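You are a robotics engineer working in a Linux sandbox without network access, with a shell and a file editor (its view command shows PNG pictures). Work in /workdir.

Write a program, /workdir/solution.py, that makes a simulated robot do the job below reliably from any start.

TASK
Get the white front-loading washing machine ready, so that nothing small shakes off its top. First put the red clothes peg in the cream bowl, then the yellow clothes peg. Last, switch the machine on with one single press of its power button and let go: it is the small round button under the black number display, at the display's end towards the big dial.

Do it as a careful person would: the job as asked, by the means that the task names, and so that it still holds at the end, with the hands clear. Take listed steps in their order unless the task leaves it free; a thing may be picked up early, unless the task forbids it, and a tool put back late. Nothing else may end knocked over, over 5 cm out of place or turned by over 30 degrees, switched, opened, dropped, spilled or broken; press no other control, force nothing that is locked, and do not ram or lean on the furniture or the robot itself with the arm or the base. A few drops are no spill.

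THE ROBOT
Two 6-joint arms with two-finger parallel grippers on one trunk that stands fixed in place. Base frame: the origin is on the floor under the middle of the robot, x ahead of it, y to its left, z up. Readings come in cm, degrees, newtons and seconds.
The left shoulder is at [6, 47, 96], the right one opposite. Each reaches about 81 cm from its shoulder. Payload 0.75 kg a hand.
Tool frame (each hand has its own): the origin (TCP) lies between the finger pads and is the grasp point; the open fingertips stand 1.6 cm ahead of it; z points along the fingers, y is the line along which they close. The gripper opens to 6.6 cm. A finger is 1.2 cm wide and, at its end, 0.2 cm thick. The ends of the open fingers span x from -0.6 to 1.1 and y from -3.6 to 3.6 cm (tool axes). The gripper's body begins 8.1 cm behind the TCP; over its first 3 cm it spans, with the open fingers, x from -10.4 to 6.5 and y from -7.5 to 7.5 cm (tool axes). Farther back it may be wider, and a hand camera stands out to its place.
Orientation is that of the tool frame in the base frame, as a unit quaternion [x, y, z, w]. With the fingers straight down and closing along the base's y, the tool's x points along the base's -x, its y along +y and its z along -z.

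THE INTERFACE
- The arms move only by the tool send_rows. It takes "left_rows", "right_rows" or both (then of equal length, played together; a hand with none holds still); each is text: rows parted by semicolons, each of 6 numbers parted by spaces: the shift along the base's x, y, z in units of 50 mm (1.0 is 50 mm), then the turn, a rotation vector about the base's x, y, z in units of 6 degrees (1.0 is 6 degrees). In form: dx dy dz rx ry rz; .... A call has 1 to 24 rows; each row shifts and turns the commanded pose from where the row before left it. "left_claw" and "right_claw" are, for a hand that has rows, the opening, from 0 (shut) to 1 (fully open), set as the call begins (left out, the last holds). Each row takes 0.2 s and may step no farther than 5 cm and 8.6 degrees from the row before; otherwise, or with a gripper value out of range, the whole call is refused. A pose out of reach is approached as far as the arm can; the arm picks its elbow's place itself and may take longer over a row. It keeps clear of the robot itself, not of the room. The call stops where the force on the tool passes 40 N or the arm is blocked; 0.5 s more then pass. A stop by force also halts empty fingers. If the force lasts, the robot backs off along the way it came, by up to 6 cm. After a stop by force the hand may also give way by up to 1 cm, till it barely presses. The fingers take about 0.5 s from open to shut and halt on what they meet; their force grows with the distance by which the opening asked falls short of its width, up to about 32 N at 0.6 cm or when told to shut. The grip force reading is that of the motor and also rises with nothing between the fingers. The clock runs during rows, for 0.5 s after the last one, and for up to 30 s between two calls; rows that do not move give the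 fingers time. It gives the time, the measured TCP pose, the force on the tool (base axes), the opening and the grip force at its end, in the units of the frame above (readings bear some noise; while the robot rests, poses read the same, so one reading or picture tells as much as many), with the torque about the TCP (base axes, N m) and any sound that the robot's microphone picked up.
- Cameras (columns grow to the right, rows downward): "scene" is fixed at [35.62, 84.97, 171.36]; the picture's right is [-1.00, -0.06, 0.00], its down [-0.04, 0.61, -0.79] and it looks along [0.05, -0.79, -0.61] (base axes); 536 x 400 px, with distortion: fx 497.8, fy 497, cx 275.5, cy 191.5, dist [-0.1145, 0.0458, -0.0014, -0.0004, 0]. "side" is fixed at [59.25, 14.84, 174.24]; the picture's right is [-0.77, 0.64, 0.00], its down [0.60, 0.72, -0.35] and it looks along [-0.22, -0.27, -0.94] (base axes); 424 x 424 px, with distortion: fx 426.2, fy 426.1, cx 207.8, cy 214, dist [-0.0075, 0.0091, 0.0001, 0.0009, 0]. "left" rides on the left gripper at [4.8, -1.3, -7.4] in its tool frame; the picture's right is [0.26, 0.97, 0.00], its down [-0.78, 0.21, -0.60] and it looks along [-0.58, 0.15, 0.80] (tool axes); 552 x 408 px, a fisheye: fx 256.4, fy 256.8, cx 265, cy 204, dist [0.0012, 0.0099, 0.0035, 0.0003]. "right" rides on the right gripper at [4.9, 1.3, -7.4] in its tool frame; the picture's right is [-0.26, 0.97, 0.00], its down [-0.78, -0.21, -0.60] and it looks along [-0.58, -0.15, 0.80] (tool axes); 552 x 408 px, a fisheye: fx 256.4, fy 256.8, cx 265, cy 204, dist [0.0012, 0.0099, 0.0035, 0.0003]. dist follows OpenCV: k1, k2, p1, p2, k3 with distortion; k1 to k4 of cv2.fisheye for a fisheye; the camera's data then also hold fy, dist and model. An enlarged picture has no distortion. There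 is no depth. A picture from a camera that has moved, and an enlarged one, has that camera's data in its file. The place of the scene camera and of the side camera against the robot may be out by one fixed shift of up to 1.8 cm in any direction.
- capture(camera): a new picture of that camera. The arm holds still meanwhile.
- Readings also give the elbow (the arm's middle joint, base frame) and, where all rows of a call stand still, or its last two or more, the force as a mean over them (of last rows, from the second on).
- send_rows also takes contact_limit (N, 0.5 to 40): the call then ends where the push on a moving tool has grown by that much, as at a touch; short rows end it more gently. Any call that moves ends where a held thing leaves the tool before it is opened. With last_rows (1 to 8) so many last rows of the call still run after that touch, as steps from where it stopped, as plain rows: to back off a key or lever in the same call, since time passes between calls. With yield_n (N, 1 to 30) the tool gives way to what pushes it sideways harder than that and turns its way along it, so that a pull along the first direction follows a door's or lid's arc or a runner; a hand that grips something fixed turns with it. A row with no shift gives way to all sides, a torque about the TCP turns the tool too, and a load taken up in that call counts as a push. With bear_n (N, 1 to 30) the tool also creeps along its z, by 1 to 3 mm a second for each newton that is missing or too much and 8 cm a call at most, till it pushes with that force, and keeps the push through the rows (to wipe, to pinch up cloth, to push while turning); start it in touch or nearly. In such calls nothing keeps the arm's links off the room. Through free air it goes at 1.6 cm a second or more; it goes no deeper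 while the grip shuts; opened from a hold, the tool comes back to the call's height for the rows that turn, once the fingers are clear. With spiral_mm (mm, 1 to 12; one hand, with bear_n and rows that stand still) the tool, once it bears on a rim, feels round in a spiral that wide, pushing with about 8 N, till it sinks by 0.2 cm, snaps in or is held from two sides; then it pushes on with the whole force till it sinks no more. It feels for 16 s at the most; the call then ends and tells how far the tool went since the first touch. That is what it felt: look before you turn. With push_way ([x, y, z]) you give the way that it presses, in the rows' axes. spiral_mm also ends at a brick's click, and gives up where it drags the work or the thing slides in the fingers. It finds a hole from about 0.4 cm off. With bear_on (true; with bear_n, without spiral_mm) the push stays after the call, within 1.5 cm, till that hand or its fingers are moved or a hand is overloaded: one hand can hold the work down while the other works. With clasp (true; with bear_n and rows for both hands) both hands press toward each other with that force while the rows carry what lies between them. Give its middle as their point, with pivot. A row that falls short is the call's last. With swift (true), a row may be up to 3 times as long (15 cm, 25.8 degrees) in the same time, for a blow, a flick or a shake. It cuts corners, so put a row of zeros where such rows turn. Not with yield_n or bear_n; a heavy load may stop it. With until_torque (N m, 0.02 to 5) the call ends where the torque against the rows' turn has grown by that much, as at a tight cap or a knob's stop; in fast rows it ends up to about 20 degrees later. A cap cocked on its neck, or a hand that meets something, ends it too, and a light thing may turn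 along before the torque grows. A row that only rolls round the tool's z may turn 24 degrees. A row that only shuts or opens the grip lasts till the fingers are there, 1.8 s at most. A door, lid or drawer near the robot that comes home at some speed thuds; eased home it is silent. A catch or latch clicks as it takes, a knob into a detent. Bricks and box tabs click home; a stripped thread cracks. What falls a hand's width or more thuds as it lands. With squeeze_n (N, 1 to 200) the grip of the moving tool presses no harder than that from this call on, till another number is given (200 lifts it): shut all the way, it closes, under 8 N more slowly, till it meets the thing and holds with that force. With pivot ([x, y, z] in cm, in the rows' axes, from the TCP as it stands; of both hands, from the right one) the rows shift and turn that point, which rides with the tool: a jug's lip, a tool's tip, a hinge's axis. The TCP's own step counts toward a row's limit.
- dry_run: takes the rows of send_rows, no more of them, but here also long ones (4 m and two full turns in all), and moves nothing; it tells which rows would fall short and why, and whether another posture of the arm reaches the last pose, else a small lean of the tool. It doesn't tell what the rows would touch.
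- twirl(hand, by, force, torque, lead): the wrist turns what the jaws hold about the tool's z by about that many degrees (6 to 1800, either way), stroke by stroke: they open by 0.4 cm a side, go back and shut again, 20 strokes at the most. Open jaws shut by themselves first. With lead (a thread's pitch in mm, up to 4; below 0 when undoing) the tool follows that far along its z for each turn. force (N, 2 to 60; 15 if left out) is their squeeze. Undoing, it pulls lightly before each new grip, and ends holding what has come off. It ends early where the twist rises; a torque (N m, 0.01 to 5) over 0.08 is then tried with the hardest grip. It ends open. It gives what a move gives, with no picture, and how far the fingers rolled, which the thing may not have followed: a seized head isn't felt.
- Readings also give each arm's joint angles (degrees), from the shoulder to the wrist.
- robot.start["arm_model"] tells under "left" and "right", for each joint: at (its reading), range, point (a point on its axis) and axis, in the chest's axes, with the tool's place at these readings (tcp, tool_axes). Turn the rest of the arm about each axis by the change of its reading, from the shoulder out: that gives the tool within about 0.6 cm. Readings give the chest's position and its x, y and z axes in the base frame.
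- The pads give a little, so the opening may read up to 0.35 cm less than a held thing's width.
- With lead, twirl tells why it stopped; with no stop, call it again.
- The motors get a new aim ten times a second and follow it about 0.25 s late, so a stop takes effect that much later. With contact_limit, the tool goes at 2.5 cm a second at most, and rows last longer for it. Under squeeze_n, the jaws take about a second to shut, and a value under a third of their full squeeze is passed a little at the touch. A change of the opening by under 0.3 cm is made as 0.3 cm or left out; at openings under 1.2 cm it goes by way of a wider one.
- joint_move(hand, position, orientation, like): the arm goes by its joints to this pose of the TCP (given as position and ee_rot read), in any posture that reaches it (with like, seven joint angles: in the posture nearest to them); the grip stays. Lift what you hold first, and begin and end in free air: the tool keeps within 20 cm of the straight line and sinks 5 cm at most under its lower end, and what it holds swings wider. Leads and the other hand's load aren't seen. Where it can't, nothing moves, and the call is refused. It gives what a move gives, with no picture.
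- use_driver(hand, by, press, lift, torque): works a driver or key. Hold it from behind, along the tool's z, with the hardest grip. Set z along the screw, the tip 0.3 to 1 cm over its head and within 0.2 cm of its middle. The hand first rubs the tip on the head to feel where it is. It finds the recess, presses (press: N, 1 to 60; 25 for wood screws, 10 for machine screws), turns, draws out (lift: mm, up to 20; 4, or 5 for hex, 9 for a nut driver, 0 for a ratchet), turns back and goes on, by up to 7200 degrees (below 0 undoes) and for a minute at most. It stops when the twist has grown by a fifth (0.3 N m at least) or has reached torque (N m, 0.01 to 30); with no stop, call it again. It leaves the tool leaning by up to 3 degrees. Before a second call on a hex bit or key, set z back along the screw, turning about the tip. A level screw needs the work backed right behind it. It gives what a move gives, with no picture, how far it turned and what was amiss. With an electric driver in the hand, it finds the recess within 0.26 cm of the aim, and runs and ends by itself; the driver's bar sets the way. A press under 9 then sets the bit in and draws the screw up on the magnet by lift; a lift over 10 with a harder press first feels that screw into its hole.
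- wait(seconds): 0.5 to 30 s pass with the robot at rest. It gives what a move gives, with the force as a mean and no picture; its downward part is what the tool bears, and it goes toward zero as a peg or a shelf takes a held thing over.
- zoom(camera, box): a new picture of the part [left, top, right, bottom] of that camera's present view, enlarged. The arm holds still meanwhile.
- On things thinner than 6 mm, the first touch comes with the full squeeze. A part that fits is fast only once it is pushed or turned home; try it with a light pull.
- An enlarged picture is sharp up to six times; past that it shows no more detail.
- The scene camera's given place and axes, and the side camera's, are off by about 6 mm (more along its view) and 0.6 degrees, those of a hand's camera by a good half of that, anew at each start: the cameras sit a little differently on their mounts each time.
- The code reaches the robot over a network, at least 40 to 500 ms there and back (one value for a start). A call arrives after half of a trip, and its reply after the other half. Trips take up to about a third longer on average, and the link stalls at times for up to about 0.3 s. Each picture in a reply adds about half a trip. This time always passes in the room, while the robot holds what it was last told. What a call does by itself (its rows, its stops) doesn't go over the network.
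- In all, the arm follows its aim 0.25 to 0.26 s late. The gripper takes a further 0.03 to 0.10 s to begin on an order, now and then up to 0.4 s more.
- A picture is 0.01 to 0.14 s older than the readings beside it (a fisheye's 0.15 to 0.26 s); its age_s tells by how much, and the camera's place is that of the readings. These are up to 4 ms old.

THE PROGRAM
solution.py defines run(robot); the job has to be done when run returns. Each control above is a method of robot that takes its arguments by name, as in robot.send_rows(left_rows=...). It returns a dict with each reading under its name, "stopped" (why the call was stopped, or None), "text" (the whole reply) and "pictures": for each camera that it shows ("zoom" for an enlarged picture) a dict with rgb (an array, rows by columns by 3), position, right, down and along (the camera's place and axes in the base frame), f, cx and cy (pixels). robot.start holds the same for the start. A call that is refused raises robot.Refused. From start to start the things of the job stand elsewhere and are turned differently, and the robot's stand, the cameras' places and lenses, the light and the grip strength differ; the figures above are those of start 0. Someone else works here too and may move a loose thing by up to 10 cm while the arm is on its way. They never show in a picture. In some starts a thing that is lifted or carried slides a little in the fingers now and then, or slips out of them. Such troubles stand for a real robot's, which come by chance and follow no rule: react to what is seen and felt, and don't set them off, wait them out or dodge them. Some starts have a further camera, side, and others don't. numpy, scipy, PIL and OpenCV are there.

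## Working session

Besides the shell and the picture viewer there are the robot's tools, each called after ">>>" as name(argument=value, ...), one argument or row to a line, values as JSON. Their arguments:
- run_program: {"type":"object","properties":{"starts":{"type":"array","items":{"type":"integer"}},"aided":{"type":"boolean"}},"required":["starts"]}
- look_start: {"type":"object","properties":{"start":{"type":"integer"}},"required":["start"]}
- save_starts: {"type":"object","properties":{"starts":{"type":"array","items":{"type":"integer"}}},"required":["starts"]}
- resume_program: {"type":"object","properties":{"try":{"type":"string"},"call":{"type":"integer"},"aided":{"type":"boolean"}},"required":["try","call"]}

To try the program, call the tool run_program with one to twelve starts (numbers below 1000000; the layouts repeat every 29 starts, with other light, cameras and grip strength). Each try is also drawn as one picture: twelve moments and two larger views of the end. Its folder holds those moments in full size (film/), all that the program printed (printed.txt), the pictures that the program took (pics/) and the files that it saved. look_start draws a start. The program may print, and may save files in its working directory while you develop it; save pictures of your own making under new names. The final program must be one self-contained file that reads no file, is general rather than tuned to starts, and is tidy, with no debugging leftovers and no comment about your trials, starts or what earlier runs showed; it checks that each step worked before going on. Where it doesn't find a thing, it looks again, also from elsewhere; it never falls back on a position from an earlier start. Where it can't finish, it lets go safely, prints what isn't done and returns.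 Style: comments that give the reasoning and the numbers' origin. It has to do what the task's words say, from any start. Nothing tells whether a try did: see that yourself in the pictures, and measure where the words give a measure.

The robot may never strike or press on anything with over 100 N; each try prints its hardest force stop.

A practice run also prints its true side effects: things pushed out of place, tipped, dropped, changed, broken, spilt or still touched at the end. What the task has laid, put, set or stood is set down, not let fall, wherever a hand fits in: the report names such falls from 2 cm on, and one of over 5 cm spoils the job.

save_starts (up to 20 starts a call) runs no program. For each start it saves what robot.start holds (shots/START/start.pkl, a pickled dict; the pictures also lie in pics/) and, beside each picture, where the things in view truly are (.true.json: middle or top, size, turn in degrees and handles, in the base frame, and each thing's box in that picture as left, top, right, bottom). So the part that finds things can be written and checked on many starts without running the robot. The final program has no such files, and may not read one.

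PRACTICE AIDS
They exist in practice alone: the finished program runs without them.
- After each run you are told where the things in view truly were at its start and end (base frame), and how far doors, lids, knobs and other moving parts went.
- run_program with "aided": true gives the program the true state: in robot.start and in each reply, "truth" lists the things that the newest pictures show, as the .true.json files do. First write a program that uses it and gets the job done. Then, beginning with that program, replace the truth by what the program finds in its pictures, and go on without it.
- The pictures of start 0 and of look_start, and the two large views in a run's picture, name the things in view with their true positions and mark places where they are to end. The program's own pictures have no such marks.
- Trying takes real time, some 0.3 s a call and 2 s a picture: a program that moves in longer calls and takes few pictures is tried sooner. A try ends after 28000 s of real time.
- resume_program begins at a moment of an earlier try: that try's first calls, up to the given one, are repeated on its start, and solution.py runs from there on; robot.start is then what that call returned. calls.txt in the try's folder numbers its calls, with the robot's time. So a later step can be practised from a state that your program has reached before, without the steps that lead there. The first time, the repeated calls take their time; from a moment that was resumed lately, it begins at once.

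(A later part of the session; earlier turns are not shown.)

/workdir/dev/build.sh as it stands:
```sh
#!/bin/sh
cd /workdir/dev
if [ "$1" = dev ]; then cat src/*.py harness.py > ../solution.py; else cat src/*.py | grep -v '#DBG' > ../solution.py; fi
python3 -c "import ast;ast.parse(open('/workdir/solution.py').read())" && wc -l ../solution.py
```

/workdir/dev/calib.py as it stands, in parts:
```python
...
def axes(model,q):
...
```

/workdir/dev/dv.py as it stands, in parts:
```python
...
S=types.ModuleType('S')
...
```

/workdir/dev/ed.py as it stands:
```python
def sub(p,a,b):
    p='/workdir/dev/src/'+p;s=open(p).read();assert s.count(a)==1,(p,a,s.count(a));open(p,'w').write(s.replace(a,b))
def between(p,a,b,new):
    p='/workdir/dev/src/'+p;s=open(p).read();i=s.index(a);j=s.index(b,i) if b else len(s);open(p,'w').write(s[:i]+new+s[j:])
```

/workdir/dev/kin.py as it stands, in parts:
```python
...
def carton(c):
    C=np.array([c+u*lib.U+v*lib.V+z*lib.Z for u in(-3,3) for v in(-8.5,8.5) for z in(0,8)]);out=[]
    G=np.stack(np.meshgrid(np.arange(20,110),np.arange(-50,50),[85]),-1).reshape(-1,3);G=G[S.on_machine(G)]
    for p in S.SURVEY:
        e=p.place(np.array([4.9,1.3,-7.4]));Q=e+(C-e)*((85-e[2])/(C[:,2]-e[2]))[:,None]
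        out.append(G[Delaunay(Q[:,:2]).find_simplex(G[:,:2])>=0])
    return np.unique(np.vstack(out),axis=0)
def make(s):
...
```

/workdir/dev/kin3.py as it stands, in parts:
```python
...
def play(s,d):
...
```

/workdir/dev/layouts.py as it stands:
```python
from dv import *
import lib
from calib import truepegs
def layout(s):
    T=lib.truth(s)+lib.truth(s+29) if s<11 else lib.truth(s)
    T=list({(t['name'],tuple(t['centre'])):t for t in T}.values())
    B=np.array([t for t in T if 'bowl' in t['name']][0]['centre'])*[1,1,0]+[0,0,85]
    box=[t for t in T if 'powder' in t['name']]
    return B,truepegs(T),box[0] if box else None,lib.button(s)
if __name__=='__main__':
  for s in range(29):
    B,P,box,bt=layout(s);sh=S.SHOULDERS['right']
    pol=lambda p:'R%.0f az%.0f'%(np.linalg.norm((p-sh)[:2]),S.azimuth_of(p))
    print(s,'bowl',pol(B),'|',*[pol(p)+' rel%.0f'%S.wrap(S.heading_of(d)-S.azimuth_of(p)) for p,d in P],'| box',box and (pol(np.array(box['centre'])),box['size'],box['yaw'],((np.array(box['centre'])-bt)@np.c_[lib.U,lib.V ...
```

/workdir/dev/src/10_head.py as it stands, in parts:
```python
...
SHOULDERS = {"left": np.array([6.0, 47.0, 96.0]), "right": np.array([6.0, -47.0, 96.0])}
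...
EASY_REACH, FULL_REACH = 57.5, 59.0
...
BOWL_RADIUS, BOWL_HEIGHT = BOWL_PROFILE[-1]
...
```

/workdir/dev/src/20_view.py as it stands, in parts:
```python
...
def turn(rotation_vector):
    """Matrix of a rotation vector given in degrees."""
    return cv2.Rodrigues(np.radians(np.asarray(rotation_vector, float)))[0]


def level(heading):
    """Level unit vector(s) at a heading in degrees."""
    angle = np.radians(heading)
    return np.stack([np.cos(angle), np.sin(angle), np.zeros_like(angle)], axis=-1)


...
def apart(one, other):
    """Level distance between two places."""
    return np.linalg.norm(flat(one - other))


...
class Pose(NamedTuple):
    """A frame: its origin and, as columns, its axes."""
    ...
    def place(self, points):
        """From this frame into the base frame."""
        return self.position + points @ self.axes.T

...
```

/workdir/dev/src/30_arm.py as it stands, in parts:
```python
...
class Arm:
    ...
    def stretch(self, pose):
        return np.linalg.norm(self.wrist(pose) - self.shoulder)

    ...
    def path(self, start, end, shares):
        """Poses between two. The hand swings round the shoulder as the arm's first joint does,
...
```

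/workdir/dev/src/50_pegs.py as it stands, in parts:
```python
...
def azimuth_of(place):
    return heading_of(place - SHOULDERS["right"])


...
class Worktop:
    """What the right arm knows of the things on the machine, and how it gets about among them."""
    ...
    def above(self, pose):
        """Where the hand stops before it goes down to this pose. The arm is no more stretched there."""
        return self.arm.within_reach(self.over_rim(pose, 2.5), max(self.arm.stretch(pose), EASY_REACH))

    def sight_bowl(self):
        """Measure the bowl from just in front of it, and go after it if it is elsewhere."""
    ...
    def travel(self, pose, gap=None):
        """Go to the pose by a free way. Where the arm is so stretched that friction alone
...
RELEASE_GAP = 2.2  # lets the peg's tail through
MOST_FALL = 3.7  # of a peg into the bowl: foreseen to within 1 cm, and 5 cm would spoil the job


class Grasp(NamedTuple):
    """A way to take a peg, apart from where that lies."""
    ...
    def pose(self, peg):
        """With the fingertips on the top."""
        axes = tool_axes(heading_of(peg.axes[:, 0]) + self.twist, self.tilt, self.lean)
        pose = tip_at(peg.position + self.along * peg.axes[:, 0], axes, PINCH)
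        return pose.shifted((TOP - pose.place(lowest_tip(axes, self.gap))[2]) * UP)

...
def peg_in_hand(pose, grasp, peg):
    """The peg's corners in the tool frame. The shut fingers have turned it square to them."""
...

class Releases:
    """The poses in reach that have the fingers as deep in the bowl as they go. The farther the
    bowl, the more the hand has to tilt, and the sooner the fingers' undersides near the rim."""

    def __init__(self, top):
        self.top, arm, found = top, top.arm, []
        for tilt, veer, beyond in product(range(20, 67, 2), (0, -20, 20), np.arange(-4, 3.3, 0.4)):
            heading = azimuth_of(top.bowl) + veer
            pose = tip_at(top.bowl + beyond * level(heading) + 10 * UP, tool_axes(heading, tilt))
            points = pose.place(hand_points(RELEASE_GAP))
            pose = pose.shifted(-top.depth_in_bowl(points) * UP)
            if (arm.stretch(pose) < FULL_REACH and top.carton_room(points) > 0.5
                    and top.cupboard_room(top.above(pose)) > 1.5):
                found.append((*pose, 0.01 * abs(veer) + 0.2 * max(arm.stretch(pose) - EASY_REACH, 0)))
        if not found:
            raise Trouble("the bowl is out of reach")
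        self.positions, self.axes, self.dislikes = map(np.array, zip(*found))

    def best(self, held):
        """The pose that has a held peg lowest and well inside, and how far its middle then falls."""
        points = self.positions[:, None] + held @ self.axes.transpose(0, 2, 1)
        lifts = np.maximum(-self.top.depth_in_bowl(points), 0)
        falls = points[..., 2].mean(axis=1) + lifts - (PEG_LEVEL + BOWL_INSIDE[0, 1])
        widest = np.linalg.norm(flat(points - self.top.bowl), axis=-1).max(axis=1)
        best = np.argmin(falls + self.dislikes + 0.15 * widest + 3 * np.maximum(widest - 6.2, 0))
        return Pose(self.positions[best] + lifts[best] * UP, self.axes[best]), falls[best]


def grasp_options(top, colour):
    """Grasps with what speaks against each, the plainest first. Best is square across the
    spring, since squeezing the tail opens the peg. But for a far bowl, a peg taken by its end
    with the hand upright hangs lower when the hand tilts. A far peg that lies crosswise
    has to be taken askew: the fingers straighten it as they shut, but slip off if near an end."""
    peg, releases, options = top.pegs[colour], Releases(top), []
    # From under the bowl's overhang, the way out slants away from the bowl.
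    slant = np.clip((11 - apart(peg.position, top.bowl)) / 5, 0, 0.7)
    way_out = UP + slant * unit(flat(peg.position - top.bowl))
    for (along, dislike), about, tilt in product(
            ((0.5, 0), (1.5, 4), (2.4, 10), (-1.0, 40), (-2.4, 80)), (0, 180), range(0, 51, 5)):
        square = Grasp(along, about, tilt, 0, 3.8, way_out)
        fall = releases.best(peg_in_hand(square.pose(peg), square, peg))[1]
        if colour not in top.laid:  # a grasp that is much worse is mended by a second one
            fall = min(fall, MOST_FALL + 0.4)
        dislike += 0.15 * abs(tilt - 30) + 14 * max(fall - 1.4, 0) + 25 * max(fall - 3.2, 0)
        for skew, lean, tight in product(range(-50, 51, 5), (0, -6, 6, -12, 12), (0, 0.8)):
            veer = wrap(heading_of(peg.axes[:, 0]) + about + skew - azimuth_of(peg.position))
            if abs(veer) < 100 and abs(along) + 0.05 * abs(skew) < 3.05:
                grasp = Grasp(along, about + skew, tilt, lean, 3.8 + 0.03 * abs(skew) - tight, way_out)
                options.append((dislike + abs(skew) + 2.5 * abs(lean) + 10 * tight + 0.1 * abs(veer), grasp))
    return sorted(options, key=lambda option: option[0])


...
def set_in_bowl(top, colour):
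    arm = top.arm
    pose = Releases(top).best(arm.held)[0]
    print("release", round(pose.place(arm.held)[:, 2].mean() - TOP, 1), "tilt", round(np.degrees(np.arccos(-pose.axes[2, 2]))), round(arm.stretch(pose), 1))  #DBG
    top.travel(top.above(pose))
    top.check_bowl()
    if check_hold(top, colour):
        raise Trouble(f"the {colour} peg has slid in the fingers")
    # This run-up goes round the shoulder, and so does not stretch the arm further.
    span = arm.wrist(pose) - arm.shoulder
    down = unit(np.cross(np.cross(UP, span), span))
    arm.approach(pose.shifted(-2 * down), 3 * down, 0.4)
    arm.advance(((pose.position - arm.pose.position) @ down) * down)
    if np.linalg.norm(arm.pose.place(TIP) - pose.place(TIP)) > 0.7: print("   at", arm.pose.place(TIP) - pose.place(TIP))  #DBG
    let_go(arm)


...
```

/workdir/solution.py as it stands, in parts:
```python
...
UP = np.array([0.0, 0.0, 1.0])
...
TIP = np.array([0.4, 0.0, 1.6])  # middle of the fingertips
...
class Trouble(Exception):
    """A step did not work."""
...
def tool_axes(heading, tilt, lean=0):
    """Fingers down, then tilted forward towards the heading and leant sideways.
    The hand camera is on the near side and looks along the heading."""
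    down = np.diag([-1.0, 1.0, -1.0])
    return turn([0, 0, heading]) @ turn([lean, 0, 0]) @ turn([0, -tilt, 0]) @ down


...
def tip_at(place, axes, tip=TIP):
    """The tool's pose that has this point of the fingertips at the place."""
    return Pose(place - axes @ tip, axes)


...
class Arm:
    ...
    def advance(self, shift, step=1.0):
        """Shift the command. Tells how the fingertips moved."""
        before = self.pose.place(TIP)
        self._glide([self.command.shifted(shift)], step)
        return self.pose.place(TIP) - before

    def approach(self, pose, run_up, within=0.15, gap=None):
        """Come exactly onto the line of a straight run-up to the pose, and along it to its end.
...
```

View /tmp/a.png

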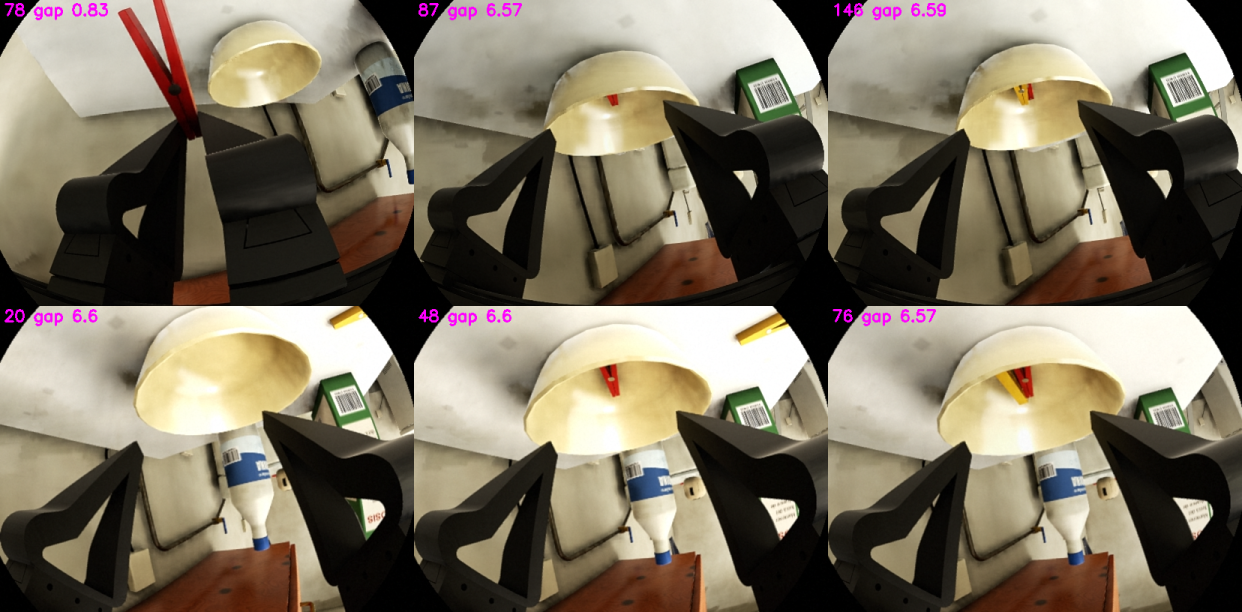

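```bash
cd /workdir/runs; ls 028_start102; python3 - <<'E'
import sys,glob,re;sys.path.insert(0,'/workdir/dev')
from dv import *
sh=S.SHOULDERS['right'][:2];n=0
for f in sorted(glob.glob('/workdir/runs/0[12]*/printed.txt')):
    t=open(f).read();n+=1
    for m in re.finditer(r'bowl \[ ?([-\d.]+) +([-\d.]+) *\] \[ ?([-\d.]+) +([-\d.]+) *\] ([\d.]+)',t):
        a=np.array(m.groups(),float)
        if np.linalg.norm(a[:2]-a[2:4])>4 and a[4]>.35 and 'grasp' in t[:m.start()]:print(f.split('/')[-2],a[:2],a[2:4],'d %.1f R %.1f -> %.1f'%(np.linalg.norm(a[:2]-a[2:4]),np.linalg.norm(a[:2]-sh),np.linalg.norm(a[2:4]-sh)))
    for m in re.finditer(r'follow.*',t):print(f.split('/')[-2],m.group())
print(n)
E
```

```text
calls.txt
film
film.png
moves.pkl
pics
printed.txt
solution.py
views.pkl
012_start0 follow [0.35 0.1 ] 0.4 0.4 False
012_start0 follow [-2.9  -1.05] 0.21 0.28 False
012_start0 follow [0.15 0.15] 0.58 0.58 False
012_start0 follow [-0.15  0.  ] 0.66 0.66 False
012_start0 follow [0.25 0.  ] 0.53 0.53 False
012_start0 follow [3.25 0.4 ] 0.35 0.44 False
012_start0 follow [0.15 0.15] 0.6 0.6 False
012_start0 follow [ 0.   -0.15] 0.62 0.62 False
012_start1 follow [ -2.05 -11.7 ] 0.06 0.04 False
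012_start1 follow [-11.85  10.8 ] 0.04 0.0 False
012_start1 follow [5.2  0.85] 0.28 0.47 False
012_start1 follow [-0.4  -0.25] 0.41 0.41 False
012_start1 follow [0.5 0. ] 0.35 0.35 False
012_start1 follow [5.5  1.15] 0.25 0.21 False
012_start1 follow [1.55 0.  ] 0.22 0.26 False
012_start1 follow [1.55 0.25] 0.19 0.28 False
012_start1 follow [1.55 0.  ] 0.23 0.24 False
012_start1 follow [0. 0.] 0.49 0.49 False
015_start1 follow [-10.4   1.6] 0.05 0.03 False
015_start1 follow [-6.75 10.45] 0.06 0.0 False
015_start1 follow [0.1 0. ] 0.4 0.4 False
015_start1 follow [5.2  5.95] 0.31 0.35 False
017_start11 follow [-3.1 -9.7] 0.04 0.01 False
017_start11 follow [-3.3 -8.7] 0.03 0.01 False
017_start11 follow [0.15 0.  ] 0.47 0.47 False
017_start11 follow [0.15 0.  ] 0.57 0.57 False
017_start11 follow [4.  9.7] 0.18 0.17 False
017_start11 follow [-7.85 10.25] 0.24 0.09 False
017_start11 follow [0.15 0.15] 0.55 0.55 False
017_start11 follow [0.  0.1] 0.62 0.62 False
017_start11 follow [0.55 1.25] 0.41 0.41 False
017_start11 follow [0.15 0.4 ] 0.66 0.66 False
017_start11 follow [0.25 0.25] 0.8 0.8 False
017_start11 follow [5.75 7.05] 0.2 0.15 False
017_start11 follow [-8.  10.3] 0.23 0.1 False
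017_start11 follow [0.1 0.1] 0.56 0.56 False
017_start11 follow [0.  0.1] 0.65 0.65 False
017_start11 follow [0.3  0.95] 0.4 0.4 False
017_start11 follow [0.   0.25] 0.67 0.67 False
017_start11 follow [0.25 0.1 ] 0.81 0.81 False
017_start11 follow [5.2  7.35] 0.18 0.13 False
017_start11 follow [11.2   9.35] 0.12 0.09 False
017_start11 follow [0.8 6.9] 0.3 0.47 False
017_start11 follow [0.   0.15] 0.65 0.65 False
017_start11 follow [0.3 0.8] 0.41 0.41 False
017_start11 follow [-0.3  0. ] 0.66 0.66 False
017_start11 follow [0.   0.15] 0.62 0.62 False
017_start11 follow [0.4 1.2] 0.38 0.38 False
017_start11 follow [0.25 0.35] 0.67 0.67 False
017_start11 follow [0.25 0.25] 0.79 0.79 False
017_start11 follow [5.35 7.2 ] 0.2 0.14 False
017_start11 follow [11.35  9.05] 0.13 0.09 False
017_start11 follow [0.25 0.25] 0.52 0.52 False
017_start11 follow [0.   0.15] 0.65 0.65 False
017_start11 follow [0.25 0.8 ] 0.38 0.38 False
017_start11 follow [0. 0.] 0.7 0.7 False
017_start11 follow [0.   0.15] 0.65 0.65 False
017_start11 follow [0.25 0.75] 0.37 0.37 False
017_start11 follow [0.1  0.35] 0.69 0.69 False
017_start11 follow [0.4  0.25] 0.8 0.8 False
017_start11 follow [6.15 7.25] 0.17 0.15 False
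017_start11 follow [-7.95 10.15] 0.22 0.1 False
017_start11 follow [ 0.1  -0.05] 0.53 0.53 False
017_start11 follow [0.  0.1] 0.64 0.64 False
017_start11 follow [0.3  0.95] 0.38 0.38 False
017_start19 follow [-0.25 -0.1 ] 0.58 0.58 False
017_start19 follow [0.8  0.15] 0.55 0.55 False
017_start19 follow [-0.15  0.  ] 0.52 0.52 False
017_start19 follow [0. 0.] 0.48 0.48 False
017_start19 follow [-0.15  0.  ] 0.71 0.71 False
017_start19 follow [0.  0.1] 0.43 0.43 False
017_start19 follow [0. 0.] 0.58 0.58 False
017_start19 follow [0.   0.15] 0.52 0.52 False
017_start22 follow [0.35 0.25] 0.81 0.81 False
017_start22 follow [1.35 1.1 ] 0.46 0.46 False
017_start22 follow [0.5  0.75] 0.37 0.44 False
017_start22 follow [-0.15 -0.15] 0.57 0.57 False
017_start22 follow [0.75 0.  ] 0.45 0.45 False
017_start22 follow [2.45 1.2 ] 0.22 0.21 False
017_start22 follow [4.5  0.75] 0.23 0.49 False
017_start22 follow [-0.15 -0.15] 0.61 0.61 False
017_start7 follow [ 1.85 -4.35] 0.07 0.14 False
017_start7 follow [-4.05  3.9 ] 0.1 0.07 False
017_start7 follow [ 0.   -0.25] 0.4 0.4 False
017_start7 follow [-0.15 -0.15] 0.56 0.56 False
017_start7 follow [0.25 0.  ] 0.52 0.52 False
017_start7 follow [-0.15 -0.1 ] 0.59 0.59 False
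017_start7 follow [0.4 0. ] 0.72 0.72 False
017_start7 follow [1.85 0.55] 0.49 0.49 False
017_start7 follow [ 0.   -0.15] 0.63 0.63 False
017_start7 follow [ 0.25 -0.15] 0.74 0.74 False
017_start7 follow [1.6  0.55] 0.49 0.49 False
017_start7 follow [ 0.  -0.1] 0.59 0.59 False
017_start7 follow [ 0.1  -0.15] 0.76 0.76 False
017_start7 follow [1.75 0.1 ] 0.46 0.46 False
017_start7 follow [-0.15 -0.1 ] 0.58 0.58 False
017_start7 follow [ 0.25 -0.15] 0.72 0.72 False
017_start7 follow [1.6  0.55] 0.46 0.46 False
017_start7 follow [-0.15 -0.1 ] 0.57 0.57 False
017_start7 follow [ 0.1  -0.15] 0.72 0.72 False
017_start7 follow [1.75 0.4 ] 0.43 0.43 False
017_start7 follow [-0.25 -0.1 ] 0.58 0.58 False
017_start7 follow [-0.05 -0.15] 0.73 0.73 False
017_start7 follow [-0.15 -0.15] 0.64 0.64 False
017_start7 follow [-0.25 -0.15] 0.59 0.59 False
017_start7 follow [ 0.15 -0.25] 0.75 0.75 False
020_start4 follow [4.35 5.05] 0.52 0.23
022_start31 [ 71.94 -15.7 ] [ 69.14 -22.  ] d 6.9 R 73.0 -> 67.9
023_start13 [64.83 -6.48] [ 67.48 -12.88] d 6.9 R 71.4 -> 70.3
023_start20 [67.79 -9.55] [ 75.94 -12.35] d 8.6 R 72.3 -> 78.1
025_start10 [ 73.64 -17.3 ] [ 77.39 -22.25] d 6.2 R 73.9 -> 75.6
025_start3 follow [ 9.95 -3.85] 0.52 0.36
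025_start3 follow [-9.9   3.85] 0.63 0.14
025_start3 follow [ 9.35 -3.1 ] 0.53 0.35
025_start3 follow [-9.05  3.2 ] 0.65 0.14
026_start21 follow [-5.75  0.4 ] 0.73 0.18
028_start102 [ 73.24 -15.25] [ 70.44 -20.05] d 5.6 R 74.4 -> 69.8
95
```

```bash
cd /workdir/dev; cat > /tmp/f1.py <<'E'
import sys;sys.path.insert(0,'/workdir/dev')
from kin import *
import inspect
src=open('/workdir/dev/src/50_pegs.py').read()
i=src.index('class Releases');j=src.index('def grasp_options')
for hi in (67,85):
    exec(src[i:j].replace('range(20, 67, 2)',f'range(20, {hi}, 2)'),S.__dict__)
    for R in range(76,87):
        a,t=make(0);t.bowl=a.shoulder*[1,1,0]+R*S.level(28)+85*S.UP;o=f'{hi} R{R}'
        try:rel=S.Releases(t)
        except S.Trouble as e:print(o,e);continue
        peg=S.Pose(np.array([52,-21,85.5]),S.turn([0,0,30]))
        for tilt in (0,10,20,30):
            g=S.Grasp(2.4,0,tilt,0,3.8,S.UP);held=S.peg_in_hand(g.pose(peg),g,peg);p,f=rel.best(held)
            m=p.place(held)-t.bowl
            o+=f' | g{tilt} F{f:.1f} t{np.degrees(np.arccos(-p.axes[2,2])):.0f} r{(m.mean(0)@S.level(28)):.1f} low{m[:,2].min():.1f} s{a.stretch(p):.1f}'
        print(o)
E
python3 /tmp/f1.py
```

```text
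67 R76 | g0 F3.3 t66 r-0.3 low0.8 s57.8 | g10 F3.0 t64 r-0.3 low0.8 s58.6 | g20 F3.1 t64 r-0.3 low1.2 s58.9 | g30 F3.4 t64 r-0.6 low1.9 s58.9
67 R77 | g0 F3.3 t66 r-0.3 low0.8 s58.8 | g10 F3.4 t66 r-0.7 low1.1 s58.8 | g20 F3.6 t66 r-1.0 low1.6 s58.8 | g30 F3.9 t66 r-1.3 low2.4 s58.8
67 R78 | g0 F3.4 t64 r-1.6 low0.9 s59.0 | g10 F3.5 t64 r-1.9 low1.3 s59.0 | g20 F4.1 t66 r-2.2 low2.1 s58.6 | g30 F5.0 t66 r-2.5 low3.4 s58.7
67 R79 | g0 F3.7 t66 r-2.3 low1.2 s58.8 | g10 F4.6 t66 r-2.7 low2.3 s58.9 | g20 F6.0 t66 r-3.0 low4.0 s59.0 | g30 F7.3 t66 r-3.3 low5.7 s59.2
67 R80 | g0 F5.7 t66 r-3.5 low3.1 s58.8 | g10 F8.0 t66 r-3.9 low5.7 s59.1 | g20 F4.0 t64 r-5.5 low2.1 s57.8 | g30 F4.3 t64 r-5.0 low2.8 s58.6
67 R81 | g0 F8.2 t66 r-4.3 low5.6 s59.4 | g10 F3.9 t64 r-5.9 low1.6 s58.0 | g20 F4.0 t64 r-5.5 low2.1 s58.8 | g30 F4.3 t66 r-5.3 low2.8 s58.8
67 R82 | g0 F9.1 t66 r-5.5 low6.5 s59.3 | g10 F8.9 t66 r-5.9 low6.5 s59.3 | g20 F4.1 t66 r-6.2 low2.1 s58.6 | g30 F4.4 t66 r-6.5 low2.8 s58.6
67 R83 the bowl is out of reach
67 R84 the bowl is out of reach
67 R85 the bowl is out of reach
67 R86 the bowl is out of reach
85 R76 | g0 F3.3 t68 r0.2 low0.8 s57.9 | g10 F3.0 t64 r-0.3 low0.8 s58.6 | g20 F3.1 t64 r-0.3 low1.2 s58.9 | g30 F3.4 t64 r-0.6 low1.9 s58.9
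85 R77 | g0 F3.3 t68 r0.2 low0.8 s58.9 | g10 F3.4 t68 r-0.2 low1.0 s58.9 | g20 F3.6 t68 r-0.5 low1.5 s58.9 | g30 F3.9 t68 r-0.9 low2.2 s58.9
85 R78 | g0 F3.4 t64 r-1.6 low0.9 s59.0 | g10 F3.5 t64 r-1.9 low1.3 s59.0 | g20 F4.0 t68 r-2.1 low2.0 s58.3 | g30 F4.4 t72 r-1.1 low2.6 s58.9
85 R79 | g0 F3.7 t68 r-2.2 low1.1 s58.5 | g10 F3.8 t68 r-2.2 low1.5 s58.9 | g20 F4.2 t70 r-2.1 low2.0 s59.0 | g30 F4.6 t72 r-2.3 low2.7 s58.7
85 R80 | g0 F3.9 t70 r-2.6 low1.3 s58.8 | g10 F4.1 t72 r-2.4 low1.7 s58.9 | g20 F4.6 t76 r-2.7 low2.3 s58.4 | g30 F4.9 t76 r-2.6 low2.9 s58.8
85 R81 | g0 F4.2 t76 r-3.1 low1.6 s58.2 | g10 F4.5 t78 r-3.0 low2.0 s58.4 | g20 F4.9 t80 r-2.9 low2.5 s58.6 | g30 F5.3 t82 r-2.8 low3.1 s58.9
85 R82 | g0 F4.4 t78 r-3.0 low1.7 s59.0 | g10 F4.7 t82 r-3.2 low2.1 s58.7 | g20 F5.1 t84 r-3.1 low2.6 s59.0 | g30 F7.0 t84 r-3.5 low4.8 s59.0
85 R83 | g0 F4.5 t82 r-3.7 low1.9 s58.9 | g10 F5.9 t84 r-3.9 low3.2 s58.8 | g20 F8.5 t84 r-4.3 low6.0 s58.9 | g30 F4.6 t80 r-5.7 low2.5 s58.2
85 R84 | g0 F5.7 t84 r-4.4 low3.0 s59.0 | g10 F8.3 t84 r-4.7 low5.7 s59.1 | g20 F8.6 t84 r-5.1 low6.1 s59.1 | g30 F4.7 t84 r-5.9 low2.5 s58.6
85 R85 the bowl is out of reach
85 R86 the bowl is out of reach
```

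```bash
cd /workdir/dev; cat > /tmp/e.py <<'E'
import sys;sys.path.insert(0,'/workdir/dev')
from ed import *
sub('50_pegs.py','product(range(20, 67, 2), (0, -20, 20)','product(range(20, 77, 2), (0, -20, 20)')
sub('50_pegs.py','''                found.append((*pose, 0.01 * abs(veer) + 0.2 * max(arm.stretch(pose) - EASY_REACH, 0)))
''','''                # Past 66 degrees the wrist is nearly straight, and follows sideways turns badly.
                found.append((*pose, 0.01 * abs(veer) + 0.08 * max(tilt - 66, 0)
                              + 0.2 * max(arm.stretch(pose) - EASY_REACH, 0)))
''')
sub('50_pegs.py','''        best = np.argmin(falls + self.dislikes''','''        falls += 10 * (widest > BOWL_RADIUS)  # an end out there could fall beside the bowl
        best = np.argmin(falls + self.dislikes''')
E
cp -r src /tmp/src_028; python3 /tmp/e.py
cat > kin4.py <<'E'
"""rehearsal with the bowl moved far"""
from kin3 import *
rng=np.random.default_rng(int(sys.argv[1]));n=0
while n<int(sys.argv[2]):
    s=int(rng.integers(29));a,t=make(s);bt=layout(s)[3]
    if bt is None or len(t.pegs)<2:continue
    d=rng.uniform(5,10)*S.level(rng.uniform(0,360));p=t.bowl+d;u,v=(p-bt)@lib.U,(p-bt)@lib.V
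    if not(5<u<51 and -10<v<41) or S.apart(p,a.shoulder)<77.5:continue
    if t.carton is not None and t.carton.query(p[:2])[0]<7.3:continue
    n+=1;ok,o,f=play(s,d)
    import re
    print(ok,re.sub(r' \[ ?[-\d.]+ +[-\d.]+ ?\]','',o).replace('grasp ','').replace('.0,',',').replace('release','rel').replace(' 0.0 |',' |'),flush=True)
E
python3 kin4.py 1 14 > /tmp/k1.txt & python3 kin4.py 2 14 > /tmp/k2.txt; wait; cat /tmp/k1.txt /tmp/k2.txt | cut -c1-260
```

```text
True 13 [6, 7.7] R79 r 38 [2.4, 0, 0, 0, 3.8] | rel 4.6 tilt 68 58.7 | y 42 [0.5, 0, 45, 0, 3.8] | laid 32 | y 32 [2.4, 0, 15, 0, 3.8] | rel 5.0 tilt 70 58.8
False 1 [7.4, -0.9] R83 r 135 [0.5, 180, 30, 0, 3.8] | laid 105 | r 105 [0.5, 0, 0, 0, 3.8] | rel 6.8 tilt 74 58.9 | y 42 [0.5, 0, 40, 0, 3.8] | laid 22 | y 22 [0.5, 0, 0, 0, 3.8] | rel 6.8 tilt 74 58.9
True 3 [7, -4.0] R79 r 2 [0.5, 0, 30, 0, 3.8] | laid 22 | r 22 [2.4, 0, 5, 0, 3.8] | rel 4.7 tilt 68 58.9 | y 152 [0.5, 190, 45, 0, 4.1] | laid 112 | y 112 [2.4, 0, 10, 0, 3.8] | rel 5.1 tilt 68 59.0
True 22 [-0.5, 7.9] R78 r 41 [2.4, 0, 10, 0, 3.8] | rel 4.6 tilt 66 58.7 | y -26 [0.5, 50, 50, 0, 5.3] | laid 34 | y 34 [2.4, 0, 15, 0, 3.8] | rel 4.9 tilt 66 58.7
True 24 [6.4, 0.3] R81 r 13 [0.5, 0, 30, 0, 3.8] | laid 23 | r 23 [2.4, 0, 0, 0, 3.8] | rel 5.1 tilt 74 58.9 | y -1 [0.5, 0, 40, 0, 3.8] | laid 19 | y 19 [2.4, 0, 5, 0, 3.8] | rel 5.3 tilt 74 58.9
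True 8 [8.8, -2.0] R78 r -131 [0.5, 180, 30, 0, 3.8] | laid 109 | r 109 [2.4, 0, 0, 0, 3.8] | rel 4.5 tilt 66 58.8 | y 140 [0.5, 190, 50, 0, 4.1] | laid 110 | y 110 [1.5, 0, 5, 0, 3.8] | rel 5.1 tilt 62 58.8
False 1 [4.7, 7.8] R82 r 135 [0.5, 180, 30, 0, 3.8] | laid 105 | r 105 [1.5, 0, 0, 0, 3.8] | rel 6.1 tilt 76 58.7 | y 42 [0.5, 0, 40, 0, 3.8] | laid 22 | y 22 [1.5, 0, 0, 0, 3.8] | rel 6.1 tilt 76 58.7
True 20 [7.8, -1.4] R78 r -98 [0.5, 180, 15, 0, 3.8] | laid 112 | r 112 [2.4, 0, 0, 0, 3.8] | rel 4.5 tilt 66 59.0 | y -139 [0.5, 180, 50, 0, 3.8] | laid 111 | y 111 [2.4, 0, 15, 0, 3.8] | rel 4.9 tilt 66 59.0
True 22 [6.9, -3.9] R78 r 41 [0.5, 0, 30, 0, 3.8] | laid 31 | r 31 [2.4, 0, 10, 0, 3.8] | rel 4.8 tilt 66 58.6 | y -26 [0.5, 50, 50, 0, 5.3] | laid 34 | y 34 [2.4, 0, 15, 0, 3.8] | rel 4.9 tilt 68 58.7
True 2 [6.9, -1.1] R79 r -47 [2.4, 0, 0, 0, 3.8] | rel 4.6 tilt 68 58.7 | y -150 [0.5, 180, 40, 0, 3.8] | laid 110 | y 110 [1.5, 0, 0, 0, 3.8] | rel 5.4 tilt 66 58.7
True 15 [2.9, 9.3] R81 r -127 [0.5, 180, 10, 0, 3.8] | laid -57 | r -57 [2.4, 0, 0, 0, 3.8] | rel 5.2 tilt 76 58.6 | y 160 [0.5, 190, 50, 0, 4.1] | laid -60 | y -60 [2.4, 0, 5, 0, 3.8] | rel 5.3 tilt 76 59.0
True 22 [5.6, 2.8] R80 r 41 [0.5, 0, 30, 0, 3.8] | laid 31 | r 31 [2.4, 0, 5, 0, 3.8] | rel 5.0 tilt 72 58.8 | y -26 [0.5, 50, 50, 0, 5.3] | laid 34 | y 34 [2.4, 0, 10, 0, 3.8] | rel 5.2 tilt 74 59.0
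True 0 [4.3, 6.6] R78 r 23 [2.4, 0, 0, 0, 3.8] | rel 4.5 tilt 66 58.9 | y 17 [0.5, 0, 30, 0, 3.8] | laid 27 | y 27 [2.4, 0, 15, 0, 3.8] | rel 4.9 tilt 66 58.9
True 15 [7, -1.9] R80 r -127 [0.5, 180, 10, 0, 3.8] | laid -57 | r -57 [2.4, 0, 0, 0, 3.8] | rel 4.9 tilt 72 58.8 | y 160 [0.5, 190, 50, 0, 4.1] | laid -60 | y -60 [2.4, 0, 10, 0, 3.8] | rel 5.2 tilt 74 59.0
True 17 [5.2, -6.1] R78 r -107 [0.5, 180, 30, 0, 3.8] | laid -57 | r -57 [2.4, 0, 0, 0, 3.8] | rel 4.3 tilt 64 58.7 | y 76 [0.5, 0, 35, 0, 3.8] | laid 36 | y 36 [2.4, 0, 20, 0, 3.8] | rel 4.8 tilt 66 58.8
True 20 [4.9, 3.6] R78 r -98 [0.5, 180, 15, 0, 3.8] | laid 112 | r 112 [2.4, 0, 0, 0, 3.8] | rel 4.5 tilt 66 58.6 | y -139 [0.5, 180, 50, 0, 3.8] | laid 111 | y 111 [2.4, 0, 15, 0, 3.8] | rel 4.9 tilt 68 58.7
True 3 [2.3, 6.6] R78 r 2 [2.4, 0, 0, 0, 3.8] | rel 4.5 tilt 66 58.9 | y 152 [0.5, 190, 45, 0, 4.1] | laid 112 | y 112 [1.5, 0, 5, 0, 3.8] | rel 5.1 tilt 62 58.9
True 22 [2.5, 5.3] R79 r 41 [0.5, 0, 30, 0, 3.8] | laid 31 | r 31 [2.4, 0, 10, 0, 3.8] | rel 4.8 tilt 68 58.9 | y -26 [0.5, 50, 50, 0, 5.3] | laid 34 | y 34 [2.4, 0, 15, 0, 3.8] | rel 5.0 tilt 70 58.6
True 22 [5.5, 0.7] R79 r 41 [0.5, 0, 30, 0, 3.8] | laid 31 | r 31 [2.4, 0, 10, 0, 3.8] | rel 4.9 tilt 70 58.8 | y -26 [0.5, 50, 50, 0, 5.3] | laid 34 | y 34 [2.4, 0, 15, 0, 3.8] | rel 5.0 tilt 70 58.8
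False 17 [7.4, 5.4] R84 !! the bowl is out of reach @bring/take/hover_over/choose_grasp/grasp_options
True 13 [8.9, 0.7] R79 r 38 [2.4, 0, 0, 0, 3.8] | rel 4.5 tilt 66 58.9 | y 42 [0.5, 0, 45, 0, 3.8] | laid 32 | y 32 [2.4, 0, 15, 0, 3.8] | rel 4.9 tilt 68 58.9
True 17 [5.2, 2.0] R81 r -107 [0.5, 180, 30, 0, 3.8] | laid -57 | r -57 [2.4, 0, 0, 0, 3.8] | rel 5.1 tilt 72 58.6 | y 76 [0.5, 0, 35, 0, 3.8] | laid 36 | y 36 [2.4, 0, 10, 0, 3.8] | rel 5.3 tilt 74 58.8
True 26 [8.5, 2.9] R80 r 150 [0.5, 180, 30, 0, 3.8] | laid 110 | r 110 [2.4, 0, 0, 0, 3.8] | rel 4.8 tilt 70 58.8 | y 176 [0.5, 180, 50, 0, 3.8] | laid 116 | y 116 [2.4, 0, 10, 0, 3.8] | rel 5.1 tilt 70 58.8
False 24 [7.9, -1.6] R82 r 13 [0.5, 0, 30, 0, 3.8] | laid 23 | r 23 [1.5, 0, 0, 0, 3.8] | rel 5.9 tilt 74 58.9 | y -1 [0.5, 0, 40, 0, 3.8] | laid 19 | y 19 [1.5, 0, 0, 0, 3.8] | rel 5.9 tilt 74 58.9
False 15 [9.2, -3.4] R82 r -127 [0.5, 180, 10, 0, 3.8] | laid -57 | r -57 [1.5, 0, 0, 0, 3.8] | rel 5.9 tilt 74 59.0 | y 160 [0.5, 190, 50, 0, 4.1] | laid -60 | y -60 [1.5, 0, 0, 0, 3.8] | rel 5.9 tilt 74 59.0
False 17 [7.3, 4.4] R83 r -107 [0.5, 180, 30, 0, 3.8] | laid -57 | r -57 [0.5, 0, 0, 0, 3.8] | rel 7.2 tilt 76 59.0 | y 76 [0.5, 0, 35, 0, 3.8] | laid 36 | y 36 [0.5, 0, 5, 0, 3.8] | rel 8.2 tilt 76 59.0
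True 15 [6.6, -5.3] R79 r -127 [0.5, 180, 10, 0, 3.8] | laid -57 | r -57 [2.4, 0, 5, 0, 3.8] | rel 4.7 tilt 68 58.7 | y 160 [0.5, 190, 50, 0, 4.1] | laid -60 | y -60 [2.4, 0, 15, 0, 3.8] | rel 5.0 tilt 70 58.4
True 6 [7.6, -1.9] R78 r -125 [0.5, 180, 30, 0, 3.8] | laid 125 | r 125 [2.4, 0, 0, 0, 3.8] | rel 4.3 tilt 64 58.7 | y 8 [0.5, 0, 35, 0, 3.8] | laid 38 | y 38 [2.4, 0, 20, 0, 3.8] | rel 4.8 tilt 66 58.8
```

```bash
cd /workdir/dev; cat > /tmp/e.py <<'E'
import sys;sys.path.insert(0,'/workdir/dev')
from ed import *
sub('50_pegs.py','''    pose = Releases(top).best(arm.held)[0]
''','''    pose, fall = Releases(top).best(arm.held)
    if fall > SPOILING_FALL + 1:
        raise Trouble(f"the bowl is too far to set the {colour} peg down in it")
''')
sub('50_pegs.py','''MOST_FALL = 3.7  # of a peg into the bowl: foreseen to within 1 cm, and 5 cm would spoil the job
''','''SPOILING_FALL = 5.0
MOST_FALL = SPOILING_FALL - 1.3  # a peg's fall into the bowl is foreseen to within 1 cm
''')
E
python3 /tmp/e.py
./build.sh dev; cat >> ../solution.py <<'E'

# HOOK: push the bowl far away after the survey
_survey=Worktop.survey
def _survey2(top):
    _survey(top)
    arm=top.arm;h=azimuth_of(top.bowl);w=level(h);R=apart(top.bowl,arm.shoulder)
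    goal=79.0+(int(R*100)%3)
    p=tip_at(top.bowl-9*w+4.0*UP,tool_axes(h,58))
    top.travel(top.above(p),0.6);arm.approach(p,-3*UP,0.5)
    for _ in range(2):
        d=goal-7.0-apart(arm.pose.place(TIP),arm.shoulder)
        with suppress(Trouble):arm.advance(d*w,0.5)
    with suppress(Trouble):arm.advance(-4*w,2)
    top.sight_bowl()
    print('HOOK',R,goal,apart(top.bowl,arm.shoulder))
Worktop.survey=_survey2
E
```

```text
1456 ../solution.py
```

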